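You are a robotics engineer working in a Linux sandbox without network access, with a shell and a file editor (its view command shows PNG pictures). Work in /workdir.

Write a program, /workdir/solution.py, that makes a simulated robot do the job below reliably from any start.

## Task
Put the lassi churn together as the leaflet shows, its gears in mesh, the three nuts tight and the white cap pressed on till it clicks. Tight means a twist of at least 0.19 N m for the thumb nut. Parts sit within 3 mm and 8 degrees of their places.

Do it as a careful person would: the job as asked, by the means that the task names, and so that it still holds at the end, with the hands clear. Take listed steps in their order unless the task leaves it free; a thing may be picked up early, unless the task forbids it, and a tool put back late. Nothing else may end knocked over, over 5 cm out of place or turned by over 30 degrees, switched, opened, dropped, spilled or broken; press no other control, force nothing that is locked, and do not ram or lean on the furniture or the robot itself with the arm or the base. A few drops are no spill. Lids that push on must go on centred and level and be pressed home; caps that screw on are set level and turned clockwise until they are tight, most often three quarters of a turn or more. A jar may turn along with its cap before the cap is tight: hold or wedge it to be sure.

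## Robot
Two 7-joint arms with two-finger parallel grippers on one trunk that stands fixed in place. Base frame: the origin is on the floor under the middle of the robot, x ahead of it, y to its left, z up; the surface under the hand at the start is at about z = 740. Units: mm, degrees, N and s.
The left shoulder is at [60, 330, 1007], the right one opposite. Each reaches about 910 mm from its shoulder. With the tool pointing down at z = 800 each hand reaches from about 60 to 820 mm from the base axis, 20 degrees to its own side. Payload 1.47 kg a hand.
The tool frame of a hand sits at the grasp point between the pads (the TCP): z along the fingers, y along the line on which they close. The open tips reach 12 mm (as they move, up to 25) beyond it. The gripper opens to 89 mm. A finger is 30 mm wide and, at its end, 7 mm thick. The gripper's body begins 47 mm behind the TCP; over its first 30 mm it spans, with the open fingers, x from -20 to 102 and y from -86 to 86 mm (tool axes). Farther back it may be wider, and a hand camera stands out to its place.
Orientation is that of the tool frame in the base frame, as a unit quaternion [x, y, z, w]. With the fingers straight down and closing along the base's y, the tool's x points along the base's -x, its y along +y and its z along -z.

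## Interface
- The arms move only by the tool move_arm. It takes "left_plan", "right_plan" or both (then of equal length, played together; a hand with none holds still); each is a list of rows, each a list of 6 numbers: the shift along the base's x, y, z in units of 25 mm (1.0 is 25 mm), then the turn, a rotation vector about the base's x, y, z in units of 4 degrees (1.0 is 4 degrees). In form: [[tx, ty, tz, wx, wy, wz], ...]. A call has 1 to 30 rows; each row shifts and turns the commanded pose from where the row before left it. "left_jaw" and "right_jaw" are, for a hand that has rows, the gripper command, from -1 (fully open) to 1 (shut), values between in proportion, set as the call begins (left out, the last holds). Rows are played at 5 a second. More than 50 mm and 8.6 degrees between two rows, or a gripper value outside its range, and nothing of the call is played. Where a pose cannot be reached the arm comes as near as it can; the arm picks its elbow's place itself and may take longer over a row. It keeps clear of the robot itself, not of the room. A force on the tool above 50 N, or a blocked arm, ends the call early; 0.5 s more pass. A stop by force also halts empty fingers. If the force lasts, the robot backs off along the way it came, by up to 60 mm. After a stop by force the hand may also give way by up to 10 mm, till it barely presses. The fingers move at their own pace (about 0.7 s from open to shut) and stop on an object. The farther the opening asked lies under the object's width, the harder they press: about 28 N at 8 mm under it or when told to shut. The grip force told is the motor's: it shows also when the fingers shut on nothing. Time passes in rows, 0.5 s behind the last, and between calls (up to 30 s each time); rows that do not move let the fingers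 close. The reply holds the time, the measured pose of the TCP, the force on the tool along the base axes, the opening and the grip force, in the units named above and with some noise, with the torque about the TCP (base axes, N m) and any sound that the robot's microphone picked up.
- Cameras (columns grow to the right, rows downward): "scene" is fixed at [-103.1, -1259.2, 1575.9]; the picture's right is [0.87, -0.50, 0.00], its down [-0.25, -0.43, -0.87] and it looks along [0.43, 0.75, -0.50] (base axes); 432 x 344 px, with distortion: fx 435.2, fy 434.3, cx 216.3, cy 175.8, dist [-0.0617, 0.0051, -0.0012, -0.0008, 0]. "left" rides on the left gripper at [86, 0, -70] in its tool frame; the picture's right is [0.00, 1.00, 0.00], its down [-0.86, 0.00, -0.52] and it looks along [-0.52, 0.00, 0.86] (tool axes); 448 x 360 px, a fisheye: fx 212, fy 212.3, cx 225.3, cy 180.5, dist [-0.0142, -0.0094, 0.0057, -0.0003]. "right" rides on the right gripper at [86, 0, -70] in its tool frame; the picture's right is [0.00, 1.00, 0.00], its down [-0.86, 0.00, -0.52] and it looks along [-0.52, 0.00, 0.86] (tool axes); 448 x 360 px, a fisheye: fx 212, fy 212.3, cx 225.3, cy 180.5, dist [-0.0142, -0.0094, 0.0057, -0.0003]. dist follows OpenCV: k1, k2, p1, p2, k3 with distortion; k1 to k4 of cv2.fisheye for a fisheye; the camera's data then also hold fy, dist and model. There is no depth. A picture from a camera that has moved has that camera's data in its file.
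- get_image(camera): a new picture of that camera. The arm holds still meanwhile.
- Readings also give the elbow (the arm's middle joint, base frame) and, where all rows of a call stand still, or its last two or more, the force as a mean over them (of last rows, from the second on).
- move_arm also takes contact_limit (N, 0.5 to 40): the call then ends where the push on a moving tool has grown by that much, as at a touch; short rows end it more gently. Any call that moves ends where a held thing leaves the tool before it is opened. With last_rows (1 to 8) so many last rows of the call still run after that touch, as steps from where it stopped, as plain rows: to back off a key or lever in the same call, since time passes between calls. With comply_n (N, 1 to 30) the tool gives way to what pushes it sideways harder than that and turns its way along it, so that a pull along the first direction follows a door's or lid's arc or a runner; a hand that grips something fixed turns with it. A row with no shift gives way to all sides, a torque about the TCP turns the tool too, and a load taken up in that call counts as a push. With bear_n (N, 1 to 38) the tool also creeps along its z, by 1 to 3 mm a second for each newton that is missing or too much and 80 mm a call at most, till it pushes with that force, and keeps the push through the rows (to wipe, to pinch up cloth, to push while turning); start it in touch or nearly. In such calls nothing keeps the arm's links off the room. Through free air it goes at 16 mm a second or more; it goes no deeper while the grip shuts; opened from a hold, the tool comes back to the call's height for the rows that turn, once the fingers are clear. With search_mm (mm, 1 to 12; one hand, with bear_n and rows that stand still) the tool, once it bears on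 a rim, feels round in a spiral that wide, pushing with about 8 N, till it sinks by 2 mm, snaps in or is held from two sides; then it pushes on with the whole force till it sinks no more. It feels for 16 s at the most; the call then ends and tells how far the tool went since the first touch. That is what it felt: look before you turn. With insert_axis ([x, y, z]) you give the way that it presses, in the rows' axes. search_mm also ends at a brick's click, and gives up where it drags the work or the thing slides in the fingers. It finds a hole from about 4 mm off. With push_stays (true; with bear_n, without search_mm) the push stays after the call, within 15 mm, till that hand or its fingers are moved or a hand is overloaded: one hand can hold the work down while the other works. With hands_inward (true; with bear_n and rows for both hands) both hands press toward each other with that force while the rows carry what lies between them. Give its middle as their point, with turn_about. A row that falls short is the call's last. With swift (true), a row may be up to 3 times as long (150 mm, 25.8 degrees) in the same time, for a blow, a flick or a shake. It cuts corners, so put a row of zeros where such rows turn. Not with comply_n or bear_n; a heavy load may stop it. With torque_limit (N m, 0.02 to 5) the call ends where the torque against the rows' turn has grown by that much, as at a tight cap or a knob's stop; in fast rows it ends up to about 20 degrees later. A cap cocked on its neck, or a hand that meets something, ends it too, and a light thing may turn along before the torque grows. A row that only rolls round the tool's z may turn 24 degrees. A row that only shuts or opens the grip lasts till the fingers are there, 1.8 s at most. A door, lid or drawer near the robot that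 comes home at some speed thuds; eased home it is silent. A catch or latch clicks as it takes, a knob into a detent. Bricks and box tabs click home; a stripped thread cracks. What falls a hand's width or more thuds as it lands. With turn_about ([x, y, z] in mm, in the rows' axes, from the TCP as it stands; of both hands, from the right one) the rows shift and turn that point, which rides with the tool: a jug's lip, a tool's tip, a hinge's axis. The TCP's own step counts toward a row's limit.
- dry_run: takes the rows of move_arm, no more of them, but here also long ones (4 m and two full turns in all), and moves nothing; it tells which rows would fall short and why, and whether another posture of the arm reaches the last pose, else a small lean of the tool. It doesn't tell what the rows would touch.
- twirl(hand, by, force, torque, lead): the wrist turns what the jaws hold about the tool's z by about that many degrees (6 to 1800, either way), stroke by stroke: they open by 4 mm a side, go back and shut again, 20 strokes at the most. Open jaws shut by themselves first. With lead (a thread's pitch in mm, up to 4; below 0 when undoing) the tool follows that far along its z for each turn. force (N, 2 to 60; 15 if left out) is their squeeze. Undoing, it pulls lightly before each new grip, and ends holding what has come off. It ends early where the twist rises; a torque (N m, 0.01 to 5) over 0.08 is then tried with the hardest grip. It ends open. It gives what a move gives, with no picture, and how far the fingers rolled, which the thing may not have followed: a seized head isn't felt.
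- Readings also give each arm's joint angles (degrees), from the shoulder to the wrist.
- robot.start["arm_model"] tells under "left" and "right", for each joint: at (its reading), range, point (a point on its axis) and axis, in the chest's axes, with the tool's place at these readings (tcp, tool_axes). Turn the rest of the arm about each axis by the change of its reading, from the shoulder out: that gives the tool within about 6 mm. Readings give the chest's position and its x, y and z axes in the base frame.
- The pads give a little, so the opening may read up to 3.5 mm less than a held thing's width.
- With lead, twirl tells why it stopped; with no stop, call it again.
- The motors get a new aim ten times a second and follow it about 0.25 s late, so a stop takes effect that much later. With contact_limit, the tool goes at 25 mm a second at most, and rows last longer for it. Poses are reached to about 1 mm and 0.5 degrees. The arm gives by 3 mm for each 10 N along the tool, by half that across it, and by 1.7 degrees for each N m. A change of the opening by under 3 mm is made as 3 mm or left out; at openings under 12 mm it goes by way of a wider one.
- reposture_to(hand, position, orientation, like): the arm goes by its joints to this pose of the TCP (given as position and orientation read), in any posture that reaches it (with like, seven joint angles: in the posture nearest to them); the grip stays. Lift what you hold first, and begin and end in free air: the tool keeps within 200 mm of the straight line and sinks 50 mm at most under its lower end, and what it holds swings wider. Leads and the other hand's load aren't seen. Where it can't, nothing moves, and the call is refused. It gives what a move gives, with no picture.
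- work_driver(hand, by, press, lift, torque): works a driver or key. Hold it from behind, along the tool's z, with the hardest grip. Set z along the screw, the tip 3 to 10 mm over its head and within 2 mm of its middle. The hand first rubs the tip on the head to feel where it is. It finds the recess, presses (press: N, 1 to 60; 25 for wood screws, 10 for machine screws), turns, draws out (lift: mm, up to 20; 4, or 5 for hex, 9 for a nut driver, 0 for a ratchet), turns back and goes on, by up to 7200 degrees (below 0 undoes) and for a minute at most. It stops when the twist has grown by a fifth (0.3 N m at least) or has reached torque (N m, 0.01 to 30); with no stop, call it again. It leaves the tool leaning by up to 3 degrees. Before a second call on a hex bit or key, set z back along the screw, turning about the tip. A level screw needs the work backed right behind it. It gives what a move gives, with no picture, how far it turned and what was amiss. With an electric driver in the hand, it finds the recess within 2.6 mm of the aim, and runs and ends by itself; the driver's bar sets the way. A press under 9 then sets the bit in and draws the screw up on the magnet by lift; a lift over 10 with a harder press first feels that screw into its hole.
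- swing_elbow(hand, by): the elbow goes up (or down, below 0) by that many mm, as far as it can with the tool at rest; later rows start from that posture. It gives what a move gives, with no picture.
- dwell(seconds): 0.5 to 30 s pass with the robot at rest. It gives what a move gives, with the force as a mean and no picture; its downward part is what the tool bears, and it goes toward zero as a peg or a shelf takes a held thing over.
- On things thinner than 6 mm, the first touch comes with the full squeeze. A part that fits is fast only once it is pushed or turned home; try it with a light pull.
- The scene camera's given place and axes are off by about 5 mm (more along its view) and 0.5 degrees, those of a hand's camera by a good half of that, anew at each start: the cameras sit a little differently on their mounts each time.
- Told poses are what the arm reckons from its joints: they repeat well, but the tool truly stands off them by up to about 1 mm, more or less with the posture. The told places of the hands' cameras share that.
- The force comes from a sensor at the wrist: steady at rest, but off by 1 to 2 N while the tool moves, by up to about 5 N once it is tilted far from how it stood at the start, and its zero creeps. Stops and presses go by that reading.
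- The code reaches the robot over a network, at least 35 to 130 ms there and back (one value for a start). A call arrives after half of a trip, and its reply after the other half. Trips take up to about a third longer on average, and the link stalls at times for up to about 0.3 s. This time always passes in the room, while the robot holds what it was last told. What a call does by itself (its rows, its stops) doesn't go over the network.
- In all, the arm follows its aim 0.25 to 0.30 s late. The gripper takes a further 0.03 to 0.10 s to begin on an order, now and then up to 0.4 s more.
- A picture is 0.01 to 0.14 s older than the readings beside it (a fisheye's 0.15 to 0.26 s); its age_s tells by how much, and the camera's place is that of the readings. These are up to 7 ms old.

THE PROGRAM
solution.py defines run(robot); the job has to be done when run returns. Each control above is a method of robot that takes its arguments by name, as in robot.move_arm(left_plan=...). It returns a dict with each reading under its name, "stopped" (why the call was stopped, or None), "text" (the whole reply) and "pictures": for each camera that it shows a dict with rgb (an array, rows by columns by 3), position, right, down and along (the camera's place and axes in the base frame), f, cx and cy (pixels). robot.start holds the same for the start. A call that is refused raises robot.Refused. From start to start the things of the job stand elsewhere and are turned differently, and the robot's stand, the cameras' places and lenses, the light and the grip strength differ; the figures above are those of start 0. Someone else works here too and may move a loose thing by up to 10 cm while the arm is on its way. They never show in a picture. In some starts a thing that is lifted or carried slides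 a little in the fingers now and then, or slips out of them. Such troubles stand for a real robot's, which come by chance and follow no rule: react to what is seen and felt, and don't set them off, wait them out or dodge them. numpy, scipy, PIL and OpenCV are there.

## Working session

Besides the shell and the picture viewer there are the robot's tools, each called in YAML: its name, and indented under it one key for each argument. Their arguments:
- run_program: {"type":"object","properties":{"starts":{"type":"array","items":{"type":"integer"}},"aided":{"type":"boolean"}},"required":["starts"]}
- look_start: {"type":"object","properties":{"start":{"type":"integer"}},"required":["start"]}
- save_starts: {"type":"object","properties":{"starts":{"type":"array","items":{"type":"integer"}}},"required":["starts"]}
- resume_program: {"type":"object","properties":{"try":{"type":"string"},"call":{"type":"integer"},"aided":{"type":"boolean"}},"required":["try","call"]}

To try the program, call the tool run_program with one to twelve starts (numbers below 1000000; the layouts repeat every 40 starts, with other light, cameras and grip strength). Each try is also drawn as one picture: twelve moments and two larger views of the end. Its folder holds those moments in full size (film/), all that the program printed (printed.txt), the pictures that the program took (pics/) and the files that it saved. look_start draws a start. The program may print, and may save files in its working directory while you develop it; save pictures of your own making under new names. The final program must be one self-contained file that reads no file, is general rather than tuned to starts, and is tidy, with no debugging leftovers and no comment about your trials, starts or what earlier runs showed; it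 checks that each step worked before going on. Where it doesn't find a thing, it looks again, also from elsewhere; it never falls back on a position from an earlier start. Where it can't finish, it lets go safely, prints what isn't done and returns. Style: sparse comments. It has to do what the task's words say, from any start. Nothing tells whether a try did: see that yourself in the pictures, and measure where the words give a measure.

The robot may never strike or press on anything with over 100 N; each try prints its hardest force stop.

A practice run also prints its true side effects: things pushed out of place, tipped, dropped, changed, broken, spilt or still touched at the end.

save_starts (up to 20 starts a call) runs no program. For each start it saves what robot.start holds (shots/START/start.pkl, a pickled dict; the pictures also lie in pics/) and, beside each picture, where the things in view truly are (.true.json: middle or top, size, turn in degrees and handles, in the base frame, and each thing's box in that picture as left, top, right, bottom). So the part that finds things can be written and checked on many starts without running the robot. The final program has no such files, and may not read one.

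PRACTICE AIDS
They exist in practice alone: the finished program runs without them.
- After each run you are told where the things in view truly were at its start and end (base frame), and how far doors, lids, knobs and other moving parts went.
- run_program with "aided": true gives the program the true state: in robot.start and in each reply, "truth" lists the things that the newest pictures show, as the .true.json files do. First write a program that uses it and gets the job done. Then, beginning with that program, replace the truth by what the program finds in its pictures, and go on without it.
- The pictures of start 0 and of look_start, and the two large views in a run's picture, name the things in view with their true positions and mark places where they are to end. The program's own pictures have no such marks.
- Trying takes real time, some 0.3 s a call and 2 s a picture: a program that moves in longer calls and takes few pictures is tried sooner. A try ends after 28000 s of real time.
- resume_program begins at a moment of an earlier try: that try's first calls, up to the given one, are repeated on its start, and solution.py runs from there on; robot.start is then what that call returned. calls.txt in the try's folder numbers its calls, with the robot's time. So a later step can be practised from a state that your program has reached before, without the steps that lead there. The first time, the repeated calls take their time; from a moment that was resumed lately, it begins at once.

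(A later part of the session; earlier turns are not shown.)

```bash
cd /workdir && cat src/d_view.py
```

```text
# ---------------------------------------------------------------- the hand's shape

CAMERA_PLACE = np.array([86.0, 0.0, -70.0])
# Stretches of an open finger's outline as its camera sees it: from, to, outward.
FINGER_OUTLINE = [((-14, 44.3, -30), (-14, 44.3, 5), (0, -1, 0)), ((-10, 44.5, 10.6), (10, 44.5, 10.6), (0, 0, 1.5)),
                  ((15, 47.5, 10.9), (15, 51, 10.9), (0, 0, 1.4)), ((15, 52.2, 0), (15, 52.2, 8), (0, 1, 0))]


def tip_reach(opening):
    """How far the finger tips stand beyond the TCP."""
    return np.sqrt(55.0 ** 2 - (opening / 2 - 9) ** 2) - 30.0


def finger_boxes(opening):
    tip, inner = tip_reach(opening), opening / 2
    boxes = []
    for thick, start, end in (8, tip - 10, tip), (11, tip - 26, tip - 10), (15, tip - 42, tip - 26), (30, -47, tip - 42):
        boxes.append(((-15, inner, start), (15, inner + thick, end)))
        boxes.append(((-15, -inner - thick, start), (15, -inner, end)))
    return np.array(boxes, float)


def body_boxes(opening):
    half = 62 + 0.27 * opening
    return np.array([((-20, -half, -77), (20, -16, -36)), ((-20, 16, -77), (20, half, -36)), ((-38, -55, -150), (38, 55, -47)),
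                     ((-48, -48, -290), (48, 48, -150)), ((68, -22, -95), (104, 22, -58)),
                     ((38, -12, -135), (85, 12, -85)), ((-72, -25, -140), (-38, 25, -85))], float)


# ---------------------------------------------------------------- pictures

TABLE, BOARD = 740.0, 750.0
# Mean and spread of lightness, warmth and redness, all measured from the table's own.
COLOURS = {
    'table': ((0, 0, 0), (0.17, 0.04, 0.014)), 'wood': ((-0.15, 0.53, 0), (0.2, 0.08, 0.02)),
    'white': ((0.2, 0.04, 0.04), (0.25, 0.05, 0.015)), 'cream': ((0.15, 0.11, 0.03), (0.22, 0.035, 0.014)),
    'steel': ((-0.35, 0, 0.025), (0.25, 0.05, 0.018)), 'black': ((-1.3, 0.12, 0.04), (0.35, 0.16, 0.04)),
    'brown': ((-0.65, 0.68, 0.1), (0.35, 0.13, 0.03)), 'orange': ((-0.6, 1.25, 0.09), (0.4, 0.25, 0.07)),
    'brass': ((-0.6, 1.1, -0.23), (0.5, 0.28, 0.1)), 'red': ((-0.6, 0.85, 0.58), (0.4, 0.25, 0.2)),
    'green': ((-0.6, -0.1, -0.6), (0.4, 0.17, 0.22)), 'blue': ((-0.6, -0.85, 0), (0.4, 0.3, 0.07)),
    'blend': ((-0.2, 0.27, 0.005), (0.3, 0.12, 0.025)), 'glass': ((-0.15, -0.08, 0.025), (0.22, 0.05, 0.018)),
}


def shades(rgb):
    r, g, b = np.moveaxis(np.log(cv2.GaussianBlur(rgb, (0, 0), 0.6) + 6), 2, 0)
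    return np.dstack([(r + g + b) / 3, 0.905 * r - 0.015 * g - 0.89 * b, 0.66 * r - 1.12 * g + 0.46 * b])


def likeness(values, mean, spread):
    return (1 + np.square((values - np.float32(mean)) / np.float32(spread)).sum(axis=-1) / 12) ** -7.5


class Camera:
    """What is learnt about one camera: how it really sits on its mount, and its colour cast."""

    def __init__(self):
        self.mount = np.eye(4)
        self.cast = np.zeros(3, np.float32)


class View:
    """One fisheye picture, taken with the hand at pose `hand`, its fingers `opening` apart and perhaps a part in them."""

    def __init__(self, picture, camera, hand, opening, held=None):
        self.camera, self.hand, self.opening, self.held = camera, hand, opening, held
        self.told = shift(*picture['position'])
        axes = np.array([picture['right'], picture['down'], picture['along']]).T
        self.told[:3, :3] = Rotation.from_matrix(axes).as_matrix()
        self.focal = np.array([picture['f'], picture['fy']])
        self.centre = np.array([picture['cx'], picture['cy']])
        self.lens = np.r_[picture['dist'][3::-1], 1.0]
        self.rgb = cv2.GaussianBlur(np.asarray(picture['rgb'], np.float32), (0, 0), 0.6)
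        r, g, b = np.moveaxis(np.log(self.rgb + 40), 2, 0)
        self.tones = np.dstack([(r + g + b) / 3, r - g, (r + g) / 2 - b])

    @property
    def pose(self):
        return self.told @ self.camera.mount

    def moved(self, hand, opening, held=None):
        """This view as if the hand stood elsewhere."""
        view = copy.copy(self)
        view.told, view.hand, view.opening, view.held = hand @ inverse(self.hand) @ self.told, hand, opening, held
        return view

    def to_pixels(self, local):
        side = np.hypot(local[..., 0], local[..., 1]) + 1e-9
        angle = np.minimum(np.arctan2(side, local[..., 2]), 1.6)
        return local[..., :2] * (angle * np.polyval(self.lens, angle ** 2) / side)[..., None] * self.focal + self.centre

    def project(self, points):
        return self.to_pixels(apply(inverse(self.pose), points))

    def rays(self, pixels):
        flat = (np.asarray(pixels, float) - self.centre) / self.focal
        angle = seen = np.linalg.norm(flat, axis=-1, keepdims=True) + 1e-9
        for _ in range(5):
            angle = seen / np.polyval(self.lens, angle ** 2)
        return np.concatenate([flat / seen * np.sin(angle), np.cos(angle)], axis=-1) @ self.pose[:3, :3].T

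    def on_plane(self, pixels, z):
        eye, rays = self.pose[:3, 3], self.rays(pixels)
        return eye + rays * (z - eye[2]) / np.minimum(rays[..., 2:], -1e-3)

    def clear(self):
        """1 where the picture shows the room, 0 where it shows the hand or nothing."""
        clear = np.zeros(self.rgb.shape[:2], np.float32)
        cv2.circle(clear[2:-2, 2:-2], np.int32(self.centre - 2), int(1.03 * self.focal[0]), 1, -1)
        lattice = np.array(list(itertools.product(np.linspace(0, 1, 5), repeat=3)))
        for low, high in np.r_[finger_boxes(self.opening), body_boxes(self.opening)[:3]]:
            cv2.fillConvexPoly(clear, cv2.convexHull(np.int32(self.project(apply(self.hand, low + lattice * (high - low))))), 0)
        if self.held:
            cv2.fillConvexPoly(clear, cv2.convexHull(np.int32(self.project(apply(self.hand @ self.held.pose, self.held.shape.hull)))), 0)
        return cv2.erode(clear, np.ones((5, 5)))

    def masks(self):
        """For each colour, how likely each pixel is to have it."""
        values = shades(self.rgb) - self.camera.cast
        table, wood = (likeness(values[..., 1:], *np.array(COLOURS[c])[:, 1:]) * self.clear for c in ('table', 'wood'))
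        light = values[..., 0] + 0.15 * (wood > table)
        usual = np.median(light[self.clear > 0])
        weight = (table + wood) * (light > usual - 0.7)
        excess, total = (cv2.GaussianBlur(np.float32(a), (0, 0), 14) for a in (weight * (light - usual), weight))
        values[..., 0] -= usual + excess / (total + 0.03)
        odds = {name: likeness(values, mean, spread) / np.float32(np.prod(spread) ** 0.7) for name, (mean, spread) in COLOURS.items()}
        total = sum(odds.values()) + 1e-9
        return {name: value / total for name, value in odds.items()}

    def mask(self, colour):
        return sum(self.masks[name] for name in colour.split())

    def shows(self, points, others=(), margin=1.0):
        """Which points are in the picture and hidden neither by the hand nor by the other parts."""
        pixels = self.project(points)
        seen = (pixels > 3).all(axis=1) & (pixels < np.array(self.rgb.shape[1::-1]) - 4).all(axis=1)
        seen &= np.linalg.norm((pixels - self.centre) / self.focal, axis=1) < 1.03
        to_hand = inverse(self.hand)
        eye = apply(to_hand, self.pose[:3, 3])
        rays = apply(to_hand, points) - eye
        for low, high in np.r_[finger_boxes(self.opening), body_boxes(self.opening)[:3]]:
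            near, far = box_span(eye, rays, low - margin, high + margin)
            seen &= (near > far) | (near > 1) | (far < 0)
        if self.held:
            others = [*others, Part(self.held.kind, self.hand @ self.held.pose)]
        for other in others:
            back = inverse(other.pose)
            seen[seen] = ~other.shape.hit(apply(back, self.pose[:3, 3]), apply(back, points[seen]))
        return seen


def sample(image, pixels):
    return cv2.remap(image, pixels.astype(np.float32), None, cv2.INTER_CUBIC, borderMode=cv2.BORDER_REPLICATE)


def learn_colours(views):
    """Finds the camera's colour cast from the wooden boards."""
    values = np.vstack([shades(v.rgb)[v.clear > 0][::7, 1:] for v in views]) - COLOURS['wood'][0][1:]
    cast = np.array([0.0, -0.05])
    for width in 0.2, 0.12, 0.1, 0.1:
        cast = np.median(np.vstack([values[np.linalg.norm(values - cast, axis=1) < width], cast]), axis=0)
    views[0].camera.cast[1:] = cast


class Chart:
    """A level grid of square cells, onto which pictures are laid."""

    def __init__(self, low, high, cell):
        self.low, self.cell = np.array(low[:2], float), cell
        self.places = np.dstack(np.mgrid[low[0]:high[0]:cell, low[1]:high[1]:cell]).astype(float)

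    def at(self, layer, points):
        index = np.clip(np.int32((points[..., :2] - self.low) / self.cell + 0.5), 0, np.array(layer.shape[:2]) - 1)
        return layer[index[..., 0], index[..., 1]]

    def holds(self, point, margin):
        return box_distance(point[:2], self.low, self.places[-1, -1]) < -margin

    def lay(self, views, z, images):
        """The mean of the views' images on the plane at height z, and how well each cell is seen."""
        points = lifted(self.places.reshape(-1, 2), z).reshape(*self.places.shape[:2], 3)
        total, weights = 0, 1e-6
        for view in views:
            pixels, sight = np.float32(view.project(points)), unit(view.pose[:3, 3] - points)[..., 2]
            weight = cv2.remap(view.clear, pixels, None, cv2.INTER_NEAREST) * np.float32(np.maximum(sight - 0.35, 0) ** 2)
            total = total + weight * np.array([cv2.remap(image, pixels, None, cv2.INTER_LINEAR) for image in images(view)])
            weights = weights + weight
        return total / weights, weights


# ---------------------------------------------------------------- fitting models to pictures

class Outline:
    """The edges of a shape that one view can see, to be matched with those in its picture."""

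    def __init__(self, shape, pose, view, colour=None, others=()):
        points, directions, sides = shape.edges(apply(inverse(pose), view.pose[:3, 3]))
        seen = view.shows(apply(pose, points), others)
        self.points, self.directions, self.sides = points[seen], directions[seen], sides[seen]
        self.share = seen.mean() if len(seen) else 0.0
        self.view = view
        self.mask = view.mask(colour) if colour else None

    def match(self, pose, reach):
        """Looks across each edge for the picture's edge, `reach` mm to either side."""
        view = self.view
        to_camera = inverse(view.pose) @ pose
        local = apply(to_camera, self.points)
        pixels = view.to_pixels(local)
        along = unit(view.to_pixels(apply(to_camera, self.points + 0.1 * self.directions)) - pixels)
        self.normals = along[:, ::-1] * [-1, 1]
        self.spread = max(1.0, reach * view.focal[0] / np.linalg.norm(local, axis=1).mean())
        offsets = np.arange(-np.ceil(4 * self.spread) - 2, np.ceil(4 * self.spread) + 2.5) / 2
        grid = pixels[:, None] + offsets[:, None] * self.normals[:, None]
        profile = (sample(view.tones, grid - 0.6 * along[:, None]) + sample(view.tones, grid + 0.6 * along[:, None])) / 2
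        slope = np.linalg.norm(profile[:, 2:] - profile[:, :-2], axis=2)
        merit = slope ** 2 / (slope ** 2 + 0.03 ** 2) * (0.6 + 0.4 * slope / (slope + 0.1))
        if self.mask is not None:
            step = 1.5 * self.sides[:, None, None] * self.normals[:, None]
            drop = np.clip(sample(self.mask, grid - step) - sample(self.mask, grid + step), -0.2, 0.8)
            merit *= np.where(self.sides[:, None] == 0, 0.7, 0.3 + drop[:, 1:-1])
        before, here, after = slope[:, :-2], slope[:, 1:-1], slope[:, 2:]
        peak = (here >= before) & (here > after)
        place = offsets[2:-2] + 0.25 * (after - before) / np.maximum(2 * here - before - after, 1e-6) * peak
        merit = merit[:, 1:-1] * peak
        best = np.arange(len(pixels)), np.argmax(merit * np.exp(-0.5 * (place / self.spread) ** 2), axis=1)
        self.merit = merit[best]
        self.targets = pixels + place[best][:, None] * self.normals

    def misses(self, pose):
        return ((self.targets - self.view.project(apply(pose, self.points))) * self.normals).sum(axis=1)

    def equations(self, pose):
        """Weighted misses, and their slopes for nudges of the part and of the camera on its mount."""
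        view, camera = self.view, self.view.pose
        world = apply(pose, self.points)
        local = apply(inverse(camera), world)
        pixels = view.to_pixels(local[:, None] + np.r_[np.zeros((1, 3)), 0.01 * np.eye(3)])
        miss = ((self.targets - pixels[:, 0]) * self.normals).sum(axis=1)
        slope = ((pixels[:, 1:] - pixels[:, :1]) * self.normals[:, None]).sum(axis=2) / 0.01
        in_world = slope @ camera[:3, :3].T
        weight = np.sqrt(self.merit / (1 + (miss / (0.7 * self.spread)) ** 2)) / self.spread
        slopes = np.c_[in_world, np.radians(np.cross(world - pose[:3, 3], in_world)), -slope, -np.radians(np.cross(local, slope))]
        return slopes * weight[:, None], miss * weight

    def agreement(self, pose):
        self.match(pose, 0.5)
        return self.merit * np.exp(-0.5 * (self.misses(pose) / (0.8 * self.spread)) ** 2)


def fit(shape, pose, views, slack, colour=None, others=(), reaches=(3, 1.5, 0.7), expected=None):
    """Refines a pose, kept near `expected` within the six deviations `slack`. Returns it and how well it agrees."""
    expected = pose if expected is None else expected
    stiffness = np.diag(1 / np.square(slack))
    outlines = []
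    for reach in reaches:
        outlines = [o for o in (Outline(shape, pose, v, colour, others) for v in views) if len(o.points) > 10]
        for _ in range(3):
            normal, pull = stiffness.copy(), stiffness @ between(pose, expected)
            for outline in outlines:
                outline.match(pose, reach)
                slopes, miss = outline.equations(pose)
                normal += slopes[:, :6].T @ slopes[:, :6]
                pull += slopes[:, :6].T @ miss
            pose = nudged(pose, np.linalg.solve(normal, pull))
    return pose, float(np.concatenate([o.agreement(pose) for o in outlines]).mean()) if outlines else 0.0


def calibrate(views):
    """Finds where the camera really sits, from the outline of the open fingers in its views."""
    view, light = views[0], np.median([v.tones[..., 0] for v in views], axis=0)
    points = np.vstack([np.linspace(a, b, 12) for a, b, _ in FINGER_OUTLINE])
    outward = np.repeat([out for _, _, out in FINGER_OUTLINE], 12, axis=0)
    points, outward = (np.r_[a, a * [1, -1, 1]] for a in (points, outward))
    offset = np.zeros(3)
    for step, width in (2.5, 3), (0.8, 1.5), (0.25, 0.7), (0.08, 0.6):
        trials = offset + step * np.array(list(itertools.product(range(-4, 5), repeat=3)))
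        beside, within = (sample(light, view.to_pixels(apply(inverse(view.told) @ view.hand, points + s * outward) - trials[:, None]))
                          for s in (width, -width))
        offset = trials[np.argmax((beside - within).mean(axis=1))]
    view.camera.mount = shift(*offset)
```

```bash
cd /workdir && cat src/e_find.py src/f_bench.py
```

```text
# ---------------------------------------------------------------- finding things

# Radius of the patch of colour that a part makes on a chart.
PATCH = {'star': 26, 'sleeve': 11, 'cap': 9, 'small gear': 16, 'middle gear': 19, 'large gear': 28, 'spacer': 8, 'nut': 12}
WHITE = 'sleeve', 'cap'


def stencil(chart, layer, outline, yaws, count=1, border=8.0, contrast=1.0):
    """Where an outline covers most of a layer and its border least, as (score, level pose), the best first."""
    half = int((np.linalg.norm(outline, axis=1).max() + border) / chart.cell) + 4
    scores = []
    for yaw in yaws:
        inside = np.zeros((2 * half + 1,) * 2, np.uint8)
        cv2.fillPoly(inside, [np.int32(np.round(apply(turn(z=yaw), lifted(outline, 0))[:, 1::-1] / chart.cell)) + half], 1)
        gap = ndimage.distance_transform_edt(1 - inside) * chart.cell
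        around = (gap > 3) & (gap <= 3 + border)
        scores.append(cv2.filter2D(layer, -1, np.float32(inside / inside.sum() - contrast * around / around.sum())))
    best, found = np.max(scores, axis=0), []
    for _ in range(count):
        cell = np.unravel_index(np.argmax(best), best.shape)
        found.append((float(best[cell]), shift(*chart.places[cell]) @ turn(z=yaws[np.argmax([s[cell] for s in scores])])))
        best[np.linalg.norm(chart.places - chart.places[cell], axis=2) < 1.7 * np.linalg.norm(outline, axis=1).mean()] = -1
    return found


def spots(kind, chart, views, heights, bare):
    """Patches like this part's with bare ground around them, as (score, point), the best first."""
    found = []
    for z in heights:
        (layer,), _ = chart.lay(views, z, lambda view: [view.mask(PAINT[kind])])
        if kind == 'crank':
            patches = stencil(chart, layer, block(84, 16, 0, 0).outline, np.arange(0, 180, 12), 4)
        else:
            patches = stencil(chart, layer * (bare > 0.2), disc(PATCH[kind], 0, 0).outline, [0], 12, contrast=1.5)
        for score, pose in patches:
            point = apply(pose, z * UP)
            found.append((score * min(1, chart.at(bare, point) / 0.55) * (1.6 if kind == 'star' else 1), point))
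    found.sort(key=lambda spot: -spot[0])
    return [(score, point) for k, (score, point) in enumerate(found)
            if score > 0.12 and all(apart(point, other) > 1.5 * PATCH.get(kind, 25) for _, other in found[:k])]


def patch_rays(kind, view, point):
    """Sight lines near a point that show the part's colour, and how surely they do."""
    weights = view.mask(PAINT[kind]) * view.clear
    pixels = np.argwhere(weights > 0.35)
    rays = view.rays(pixels[:, ::-1])
    near = np.linalg.norm(np.cross(rays, point - view.pose[:3, 3]), axis=1) < SHAPES[kind].radius + 5
    return rays[near], weights[tuple(pixels[near].T)]


def middle_of_patch(kind, views, point):
    """Where the sight lines through the middles of the part's patches meet."""
    for _ in range(3):
        normal, pull = 0.004 * np.eye(3), 0.004 * point
        for view in views:
            rays, weights = patch_rays(kind, view, point)
            if len(rays):
                eye, ray = view.pose[:3, 3], unit(weights @ rays)
                normal += np.eye(3) - np.outer(ray, ray)
                pull += eye - ray * (ray @ eye)
        point = np.linalg.solve(normal, pull)
    return point


def guesses(kind, views, middle):
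    """Poses whose silhouettes are centred on a point, those first that stay within the patches and fill them."""
    poses, shape = np.array(list(attitudes(kind))), SHAPES[kind]
    points = np.einsum('kij,nj->kni', poses[:, :3, :3], shape.bulk - shape.middle)
    normal, pull = 0.05 * np.eye(3), np.zeros((len(poses), 3))
    for view in views:
        across = np.linalg.svd((middle - view.pose[:3, 3])[None])[2][1:]
        cells = np.sort(np.round(points @ across.T / 4) @ [1, 1j], axis=1)
        first = np.diff(cells, axis=1, prepend=1e3) != 0
        centre = 4 * (cells * first).sum(axis=1) / first.sum(axis=1)
        normal += across.T @ across
        pull += np.c_[centre.real, centre.imag] @ across
    places = middle - pull @ np.linalg.inv(normal)
    poses[:, :3, 3], points = places - poses[:, :3, :3] @ shape.middle, points[:, :150] + places[:, None]
    scores = np.zeros(len(poses))
    for view in views:
        pixels, rays = np.float32(view.project(points)), patch_rays(kind, view, middle)[0]
        scale = view.focal[0] / np.linalg.norm(middle - view.pose[:3, 3])
        scores += sample(cv2.GaussianBlur(view.mask(PAINT[kind]), (0, 0), 1.5 * scale), pixels).mean(axis=1)
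        marks = np.float32(view.project(np.random.default_rng(0).permutation(rays)[:50]))
        for mark in marks:
            scores += np.exp(-np.square(pixels - mark).sum(axis=2).min(axis=1) / (4 * scale) ** 2) / len(marks)
    return poses[np.argsort(-scores)]


def overlap(kind, pose, view):
    """How well the part's silhouette and its patch of colour coincide, from 0 to 1."""
    shape, eye, back = SHAPES[kind], view.pose[:3, 3], inverse(pose)
    middle = apply(pose, shape.middle)
    size = 1.2 * shape.radius * view.focal[0] / np.linalg.norm(middle - eye)
    pixels = view.project(middle) + size * np.dstack(np.mgrid[-1:1:36j, -1:1:36j])
    covered = shape.hit(apply(back, eye), apply(back, eye + view.rays(pixels).reshape(-1, 3)), True).reshape(36, 36)
    clear, mask = (np.clip(sample(image, pixels), 0, 1) for image in (view.clear, view.mask(PAINT[kind])))
    return (clear * covered * mask).sum() / ((clear * np.maximum(covered, mask)).sum() + 1)


def attitudes(kind):
    """Ways in which a part may be lying."""
    period, step = PERIOD.get(kind, 1), {'small gear': 9, 'middle gear': 7.5, 'large gear': 5}.get(kind, 12)
    tilts = (0, 14, 28) if kind == 'star' else (0, 20, 38, 58, 90) if kind in REVERSIBLE else (0, 18, 36, 58, 90, 118, 150, 180)
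    for tilt in tilts:
        for way in np.arange(0, 360, 360 if tilt % 180 == 0 else 45 if tilt < 25 else 24):
            for yaw in np.arange(0, period, step):
                yield turn(*polar(way, tilt)) @ turn(z=yaw)


def reversed_pose(kind, pose):
    return pose @ shift(z=2 * SHAPES[kind].middle[2]) @ turn(x=180)


def best_of(trials):
    return max(trials, key=lambda trial: trial[1])


def refit(part, views, slack, others=(), spread=2.0):
    """The pose, near the one expected, at which a part agrees best with the views, and how well it does."""
    starts = [shift(*step) @ part.pose for step in np.r_[np.zeros((1, 3)), polar(np.arange(0, 360, 90), spread)]]
    colour = None if part.kind in (*WHITE, 'deck') else part.colour
    return best_of(fit(part.shape, start, views, slack, colour, others, (2, 1, 0.5), part.pose) for start in starts)


def evidence(shape, pose, views, colour, others=()):
    """How well a silhouette agrees with the views, and how many inner edges the shape explains."""
    outlines = [o for o in (Outline(shape, pose, view, colour, others) for view in views) if len(o.points) > 10]
    if not outlines:
        return 0.0
    agreement, inner = np.concatenate([o.agreement(pose) for o in outlines]), np.concatenate([o.sides == 0 for o in outlines])
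    return float((agreement - 0.17 * inner).sum() / ((~inner).sum() + 5))


def squared(kind, pose, views, turns, others=()):
    """The pose turned by that one of the turns at which the faint edges of the part's square show best."""
    slips = np.array(list(itertools.product(np.arange(-1.5, 1.6, 0.5), repeat=2)))[:, None]

    def contrast(trial, view):
        outline = Outline(SHAPES[kind], trial, view, None, others)
        on_square = abs(abs(outline.points[:, :2]).max(axis=1) - 4.2) < 0.3
        points, directions = outline.points[on_square], outline.directions[on_square]
        if len(points) < 10:
            return 0.0
        pixels = view.project(apply(trial, points))
        across = unit(view.project(apply(trial, points + 0.1 * directions)) - pixels)[:, ::-1] * [-0.8, 0.8]
        slopes = sample(view.tones, pixels + across + slips) - sample(view.tones, pixels - across + slips)
        edge = np.unique(np.cross(points, directions).round(1) + 0.0, axis=0, return_inverse=True)[1].ravel()
        return sum(np.linalg.norm(slopes[:, edge == k].sum(axis=1), axis=1) for k in set(edge)).max() / np.sqrt(len(points))

    return max((pose @ turn(z=angle) for angle in turns), key=lambda trial: sum(contrast(trial, view) for view in views))


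def recognise(kind, views, point, ground):
    """The pose of a part that lies near a point, and how well it agrees with the views; ground gives heights."""
    shape, colour = SHAPES[kind], PAINT[kind]
    middle = middle_of_patch(kind, views, point)
    poses = guesses(kind, views, middle)

    def settled(pose, slack, reaches):
        pose, _ = fit(shape, pose, views, slack, colour, reaches=reaches)
        score = evidence(shape, pose, views, colour) + 0.5 * np.mean([overlap(kind, pose, view) for view in views])
        cloud = apply(pose, shape.cloud)
        afloat = max((cloud[:, 2] - ground(cloud, 3)).min(), (ground(cloud, -3) - cloud[:, 2]).max())
        return pose, score - 0.012 * np.clip(afloat - 2, 0, 12)

    def polished(starts, slack):
        reaches = (5, 2.5, 1.2) if shape.radius > 40 else (2.5, 1.2)
        trials = sorted((settled(pose, slack, reaches) for pose in starts), key=lambda trial: -trial[1])
        return best_of(settled(pose, slack, (1.2, 0.6)) for pose, _ in trials[:3])

    flat = [shift(z=z - apply(pose, shape.cloud)[:, 2].min()) @ pose for sense in (1, -1)
            for pose in poses[sense * poses[:, 2, 2] > 0.999][:4] for z in {float(ground(middle, grow)) for grow in (-4, 4)}]
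    pose, score = polished(flat, (4, 4, 1, 0.1, 0.1, 8))
    cloud = apply(pose, shape.cloud)
    sink = min((ground(middle, grow) - cloud[:, 2].min() for grow in (-4, 4)), key=abs)
    pose, score = best_of([(shift(z=sink * (abs(sink) < 3.5)) @ pose, score + 0.6 / shape.radius),
                           polished(poses[:30], (4, 4, 4, 15, 15, 15))])
    if kind in ('small gear', 'large gear'):
        pose = squared(kind, pose, views, np.arange(0, 180, 360 / TEETH[kind]))
    return reversed_pose(kind, pose) if kind in REVERSIBLE and pose[2, 2] < 0 else pose, score


def find_plate(kind, chart, views, allowed, z):
    """The pose of the deck or the cover, and how well it agrees with the views."""
    shape, colour = SHAPES[kind], PAINT.get(kind, 'glass steel white')
    (layer,), _ = chart.lay(views, z, lambda view: [view.mask(colour)])
    layer, trials = np.float32(layer * allowed(chart.places)), []
    starts = [stencil(chart, layer, shape.solids[0].outline, np.arange(first, first + 60, 5))[0] for first in range(0, 360, 60)]
    for _, start in sorted(starts, key=lambda found: -found[0])[:3]:
        near = facing(views, apply(start, z * UP), 3)
        pose, _ = fit(shape, shift(z=z) @ start, near, (6, 6, 5, 5, 5, 5), PAINT.get(kind), reaches=(7, 4, 2))
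        trials.append(fit(shape, pose, near, (4, 4, 4, 5, 5, 3), reaches=(3, 1.5, 0.7)))
    return best_of(trials)


def find_pot(chart, views, allowed):
    """The pose of the open pot, and how well it agrees with the views."""
    shape, slack = SHAPES['pot'], (8, 8, 0.5, 0.1, 0.1, 5)

    def edginess(view):
        slope = np.hypot(*np.gradient(view.tones[..., 0]))
        return [slope / (slope + 0.03), view.mask('steel glass black')]

    (edges, steel), _ = chart.lay(views, TABLE + RIM, edginess)
    radius = np.hypot(*np.mgrid[-48:49, -48:49]) * chart.cell
    rim, beside, within = (zone / zone.sum() for zone in (abs(radius - 80) < 3, abs(abs(radius - 80) - 10) < 4, radius < 76))
    scores = cv2.filter2D(edges, -1, rim - beside) + 0.15 * cv2.filter2D(steel, -1, within) - ~allowed(chart.places)
    pose = shift(*chart.places[np.unravel_index(np.argmax(scores), scores.shape)], TABLE)
    views = facing(views, apply(pose, RIM * UP), 3)
    pose, _ = fit(shape, pose, views, slack, reaches=(6, 3))
    pose, _ = best_of(fit(shape, pose @ turn(z=yaw), views, slack, reaches=(3,)) for yaw in range(0, 180, 4))
    return fit(shape, pose, views, slack)


def find_boards(chart, views):
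    (layer,), _ = chart.lay(views, BOARD, lambda view: [view.mask('wood')])
    found = stencil(chart, layer, block(322, 288, 0, 0).outline, np.arange(-20, 21, 2.0), 2, border=15)
    boards = []
    for kind, (_, pose) in zip(('gear board', 'deck board'), sorted(found, key=lambda f: f[1][1, 3])):
        pose = shift(z=BOARD) @ pose
        pose, _ = fit(SHAPES[kind], pose, facing(views, pose[:3, 3], 4), (5, 5, 0.1, 0.01, 0.01, 2), 'wood', reaches=(5, 2))
        boards.append(Part(kind, pose))
    return boards


def facing(views, point, count):
    """The views that show a point best."""
    def merit(view):
        eye = view.pose[:3, 3]
        return view.shows(point + polar(np.arange(0, 360, 45), 40)).mean() * (eye[2] - point[2]) / np.linalg.norm(eye - point) ** 3
    return sorted(views, key=merit)[::-1][:count]


# ---------------------------------------------------------------- the bench

class Bench:
    """What is known of the table and the things on it."""

    def __init__(self, views):
        self.chart = chart = Chart((250, -720), (1100, 760), 2.0)
        self.fine_chart = Chart((250, -720), (1000, 760), 1.0)
        self.loose, self.built = [], []
        (bare,), seen = chart.lay(views, TABLE + 1, lambda view: [view.mask('table wood blend')])
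        seen = seen > 0.003
        rows = (bare * seen).sum(axis=1) / (seen.sum(axis=1) + 1)
        self.front = chart.places[np.argmax(ndimage.minimum_filter1d(rows, 7) > 0.5), 0, 0] - 6
        strange = (1 - bare) * seen * (chart.places[..., 0] > self.front + 30)
        (_, self.leaflet), = stencil(chart, np.float32(strange * (chart.places[..., 0] > self.front + 200)),
                                     block(50, 430, 0, 0, (25, 0)).outline, np.arange(-20, 21, 2.0), border=10)
        self.clutter = np.zeros(bare.shape, bool)
        self.take_stock(views)
        strange = (strange > 0.75) & ~self.covered(chart.places, 45) & (self.leaflet_distance(chart.places) > 30)
        self.clutter = ndimage.binary_dilation(ndimage.binary_opening(strange, np.ones((11, 11))), iterations=5)
        self.loose = [part for part in self.loose if self.on_table(part.middle)]

    def take_stock(self, views):
        """Finds everything anew in views of the whole table."""
        self.boards = find_boards(self.chart, views)
        self.loose = [part for part in self.loose if part.kind not in ('deck', 'cover', 'shaft')]
        if self.fitted('deck'):
            deck = self.fitted('deck')[0]
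            pose, score = find_plate('deck', self.chart, views, self.on_table, deck.pose[2, 3])
            if score > 0.3:
                self.shift_churn(level(pose) @ inverse(level(deck.pose)))
        else:
            pose, score = find_pot(self.chart, views, self.on_table)
            if score < 0.25:
                raise Mishap('the pot is not to be seen')
            if self.built:
                pose = pose @ turn(z=180 * round((yaw_of(self.pot.pose) - yaw_of(pose)) / 180))
                self.shift_churn(pose @ inverse(self.pot.pose))
            else:
                self.built.append(Part('pot', pose))
        if self.wanted('shaft'):
            self.loose.append(Part('shaft', self.boards[0].pose @ shift(*HOLDER), False))
        for kind, z in ('deck', BOARD + 12), ('cover', BOARD + 6):
            if self.wanted(kind):
                pose, score = find_plate(kind, self.chart, views, lambda p: self.on_table(p) & ~self.covered(p, 4, 60), z)
                if score > 0.28:
                    self.loose.append(Part(kind, pose))
        self.track(self.chart, views)

    def track(self, chart, views):
        """Forgets the small parts that the views no longer show, and notes those that are new."""
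        (bare,), seen = chart.lay(views, BOARD, lambda view: [view.mask('table wood blend')])
        open_ground = self.on_table(chart.places) & ~self.covered(chart.places, 3, 60)
        for kinds in [[kind] for kind in PAINT if kind in PATCH and kind not in WHITE] + [['crank'], WHITE]:
            if not any(map(self.wanted, kinds)):
                continue
            size = int((2 * PATCH.get(kinds[0], 25) + 36) / chart.cell)
            found = spots(kinds[0], chart, views, (TABLE + 8, BOARD + 8), ndimage.uniform_filter(bare, size))
            found = [(score, point) for score, point in found if chart.at(open_ground, point) and chart.at(seen, point) > 0.01]
            self.loose = [part for part in self.loose if part.kind not in kinds or not chart.holds(part.middle, 25)
                          or chart.at(seen, part.middle + polar(np.arange(0, 360, 60), 15)).min() < 0.1
                          or any(apart(part.middle, point) < 0.5 * part.shape.radius + 6 for _, point in found)]
            for score, point in found:
                lacking = sum(map(self.wanted, kinds)) > sum(part.kind in kinds for part in self.loose)
                if (score > 0.45 or lacking and score > 0.17) and all(apart(point, part.middle) > 15 for part in self.loose):
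                    self.loose.append(Part(kinds[0], shift(*point - SHAPES[kinds[0]].middle * [1, 1, 0] - 8 * UP), False))

    def measure(self, part, views):
        """Measures a loose part and its neighbours in close views; one that is not there is forgotten."""
        middle = part.middle
        for board in self.boards:
            if box_distance(apply(inverse(board.pose), middle), board.shape.low, board.shape.high) < 60:
                board.pose, _ = fit(board.shape, board.pose, views, (2, 2, 0.01, 0.01, 0.01, 0.7), 'wood', reaches=(4, 2, 1))
        if part.kind in ('shaft', 'deck', 'cover'):
            self.measure_large(part, views)
        else:
            self.identify(part, views)
        if part not in self.loose:
            self.track(Chart(middle - 130, middle + 130, 2.0), views)
            self.loose = [other for other in self.loose if other.sure or apart(other.middle, middle) > 8]
        for other in list(self.loose):
            if not other.sure and other.kind != 'shaft' and apart(other.middle, middle) < 45 + other.shape.girth:
                self.identify(other, views, keep=True)

    def identify(self, part, views, keep=False):
        kinds = [kind for kind in WHITE if self.wanted(kind)] if part.kind in WHITE else [part.kind]
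        pose, score, kind = best_of((*recognise(kind, views, part.middle, self.ground), kind) for kind in kinds)
        if score > 0.6:
            part.become(kind, pose)
        elif not keep:
            self.loose.remove(part)

    def measure_large(self, part, views):
        if part.kind == 'shaft':
            holder = self.boards[0].pose @ shift(*HOLDER)
            trials = [refit(Part('shaft', holder @ turn(z=yaw)), views, (3, 3, 1, 1, 1, 8), self.boards[:1], 3) for yaw in range(0, 90, 18)]
        else:
            trials = [refit(part, views, (4, 4, 3, 5, 5, 4), spread=4)]
        pose, score = best_of(trials)
        if part.kind == 'shaft':
            pose = squared('shaft', pose, views, np.arange(-44, 45, 2.0), self.boards[:1])
        if score > 0.3:
            part.become(part.kind, pose)
        else:
            self.loose.remove(part)

    def measure_churn(self, views):
        """Measures what is built so far; tells whether it is still there."""
        base = (self.fitted('deck') or self.built)[0]
        first = self.built.index(base)
        pose, score = refit(base, views, (2, 2, 0.7, 0.1, 0.1, 1), self.built[first + 1:] * bool(first), 3)
        if score < 0.25:
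            return False
        self.shift_churn(shift(z=base.pose[2, 3] - pose[2, 3]) @ level(pose) @ inverse(level(base.pose)))
        last = self.built[-1]
        if last.kind in ('shaft', 'star', 'sleeve'):
            self.built[1].pose, _ = refit(self.built[1], views, (0.5, 0.5, 0.05, 2, 2, 1), [self.pot, *self.built[2:]])
        elif last.kind in TEETH:
            last.pose, _ = refit(last, views, (1, 1, 0.05, 0.05, 0.05, 4), self.built[first + 1:-1])
        elif not self.wanted('nut') and self.wanted('crank'):
            gear = self.fitted('large gear')[0]
            gear.pose = shift(*apply(base.pose, LARGE_PIN)) @ turn(z=yaw_of(gear.pose))
            gear.pose = squared(gear.kind, gear.pose, views, np.arange(-44, 45, 2.0), self.fitted('cover'))
        return True

    def candidates(self, kind):
        """The loose parts that may be of this kind, the likeliest first."""
        found = [part for part in self.loose if part.kind == kind or not part.sure and {kind, part.kind} <= {*WHITE}]
        return sorted(found, key=lambda part: 0 if part.sure else apart(part.middle, self.boards[0].middle))

    @property
    def pot(self):
        return self.built[0]

    def fitted(self, kind):
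        return [part for part in self.built if part.kind == kind]

    def wanted(self, kind):
        return COUNT.get(kind, 1) - len(self.fitted(kind))

    def shift_churn(self, change):
        for part in self.built:
            part.pose = change @ part.pose

    def leaflet_distance(self, points, z=TABLE):
        """Level distance from the leaning leaflet, as it stands at height z."""
        local = (points[..., :2] - self.leaflet[:2, 3]) @ self.leaflet[:2, :2]
        return box_distance(local, np.array([0.43 * (z - TABLE), -220]), np.array([400, 220]))

    def on_table(self, points):
        return (points[..., 0] > self.front - 4) & (self.leaflet_distance(points) > 4) & ~self.chart.at(self.clutter, points)

    def covered(self, points, margin, least_radius=0):
        """Which points lie under or by a known thing."""
        heights = paint(self.chart, [part for part in self.built + self.loose if part.shape.radius > least_radius])
        return self.chart.at(ndimage.distance_transform_edt(heights <= TABLE) * self.chart.cell, points) < margin

    def ground(self, points, grow=0):
        """Height of the flat support under points, with the supports' edges moved out by `grow`."""
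        height = np.full(points.shape[:-1], TABLE)
        for board in self.boards:
            inside = abs(apply(inverse(board.pose), points)[..., :2]) < board.shape.high[:2] - 1 + grow
            height = np.where(inside.all(axis=-1), BOARD, height)
        for deck in self.fitted('deck'):
            height = np.where(np.linalg.norm((points - deck.pose[:3, 3])[..., :2], axis=-1) < 86 + grow, deck.pose[2, 3], height)
        return height

    def heights(self, chart, without=()):
        heights = paint(chart, [part for part in self.boards + self.built + self.loose if part not in without])
        local = (chart.places - self.leaflet[:2, 3]) @ self.leaflet[:2, :2]
        leaflet = np.clip((local[..., 0] + 3) / 0.43, 0, 280) * (abs(local[..., 1]) < 222)
        return np.float32(np.maximum(heights, TABLE + np.maximum(leaflet, 45 * self.chart.at(self.clutter, chart.places))))

    def free_spots(self, part, shoulders, shun=None):
        """Roomy flat places for setting a part down within reach of these shoulders, the best first."""
        places, heights = self.chart.places, self.heights(self.chart, [part])
        steps = ndimage.maximum_filter(heights, 3) > ndimage.minimum_filter(heights, 3) + 1
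        steps |= (places[..., 0] < self.front + 30) | (abs(places[..., 1] - self.pot.pose[1, 3]) > 440)
        if shun is not None:
            steps |= shun(places)
        flat, roomy, open_air = (ndimage.distance_transform_edt(~blocked) * self.chart.cell
                                 for blocked in (steps, heights > BOARD + 9, heights > BOARD + 40))
        size = part.shape.girth
        merit = np.minimum(flat - size, 22) + 0.6 * np.minimum(roomy - size, 55) + 0.3 * np.minimum(open_air, 120)
        merit[flat < size + 5] = -1e4
        for shoulder in shoulders:
            reach = np.linalg.norm(places - shoulder[:2], axis=2)
            merit -= 0.05 * abs(reach - 500) + 1e4 * ((reach > 690) | (reach < 330))
        found = []
        for _ in range(8):
            cell = np.unravel_index(np.argmax(merit), merit.shape)
            if merit[cell] > -1e3:
                found.append(np.r_[places[cell], heights[cell]])
            merit[np.linalg.norm(places - places[cell], axis=2) < 45] = -1e4
        return found


def paint(chart, parts):
    """The heights of these parts over the table."""
    patches = []
    for part in parts:
        for prism in part.shape.solids if part.sure else [disc(part.shape.girth + 4, 0, part.shape.high[2] + 8, part.shape.middle)]:
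            corners = apply(part.pose, np.vstack([lifted(prism.outline, z) for z in (prism.z0, prism.z1)]))
            hull = cv2.convexHull(np.int32((corners[:, :2] - chart.low)[:, ::-1] / chart.cell * 8))
            patches.append((corners[:, 2].max(), hull, part.kind == 'pot' and prism is part.shape.solids[0]))
    heights = np.full(chart.places.shape[:2], TABLE, np.float32)
    for top, hull, hollow in sorted(patches, key=lambda patch: patch[0]):
        cv2.fillConvexPoly(heights, hull, TABLE + 4 if hollow else top, shift=3)
        if hollow:
            cv2.polylines(heights, [hull], True, top, int(6 / chart.cell), shift=3)
    return heights
```

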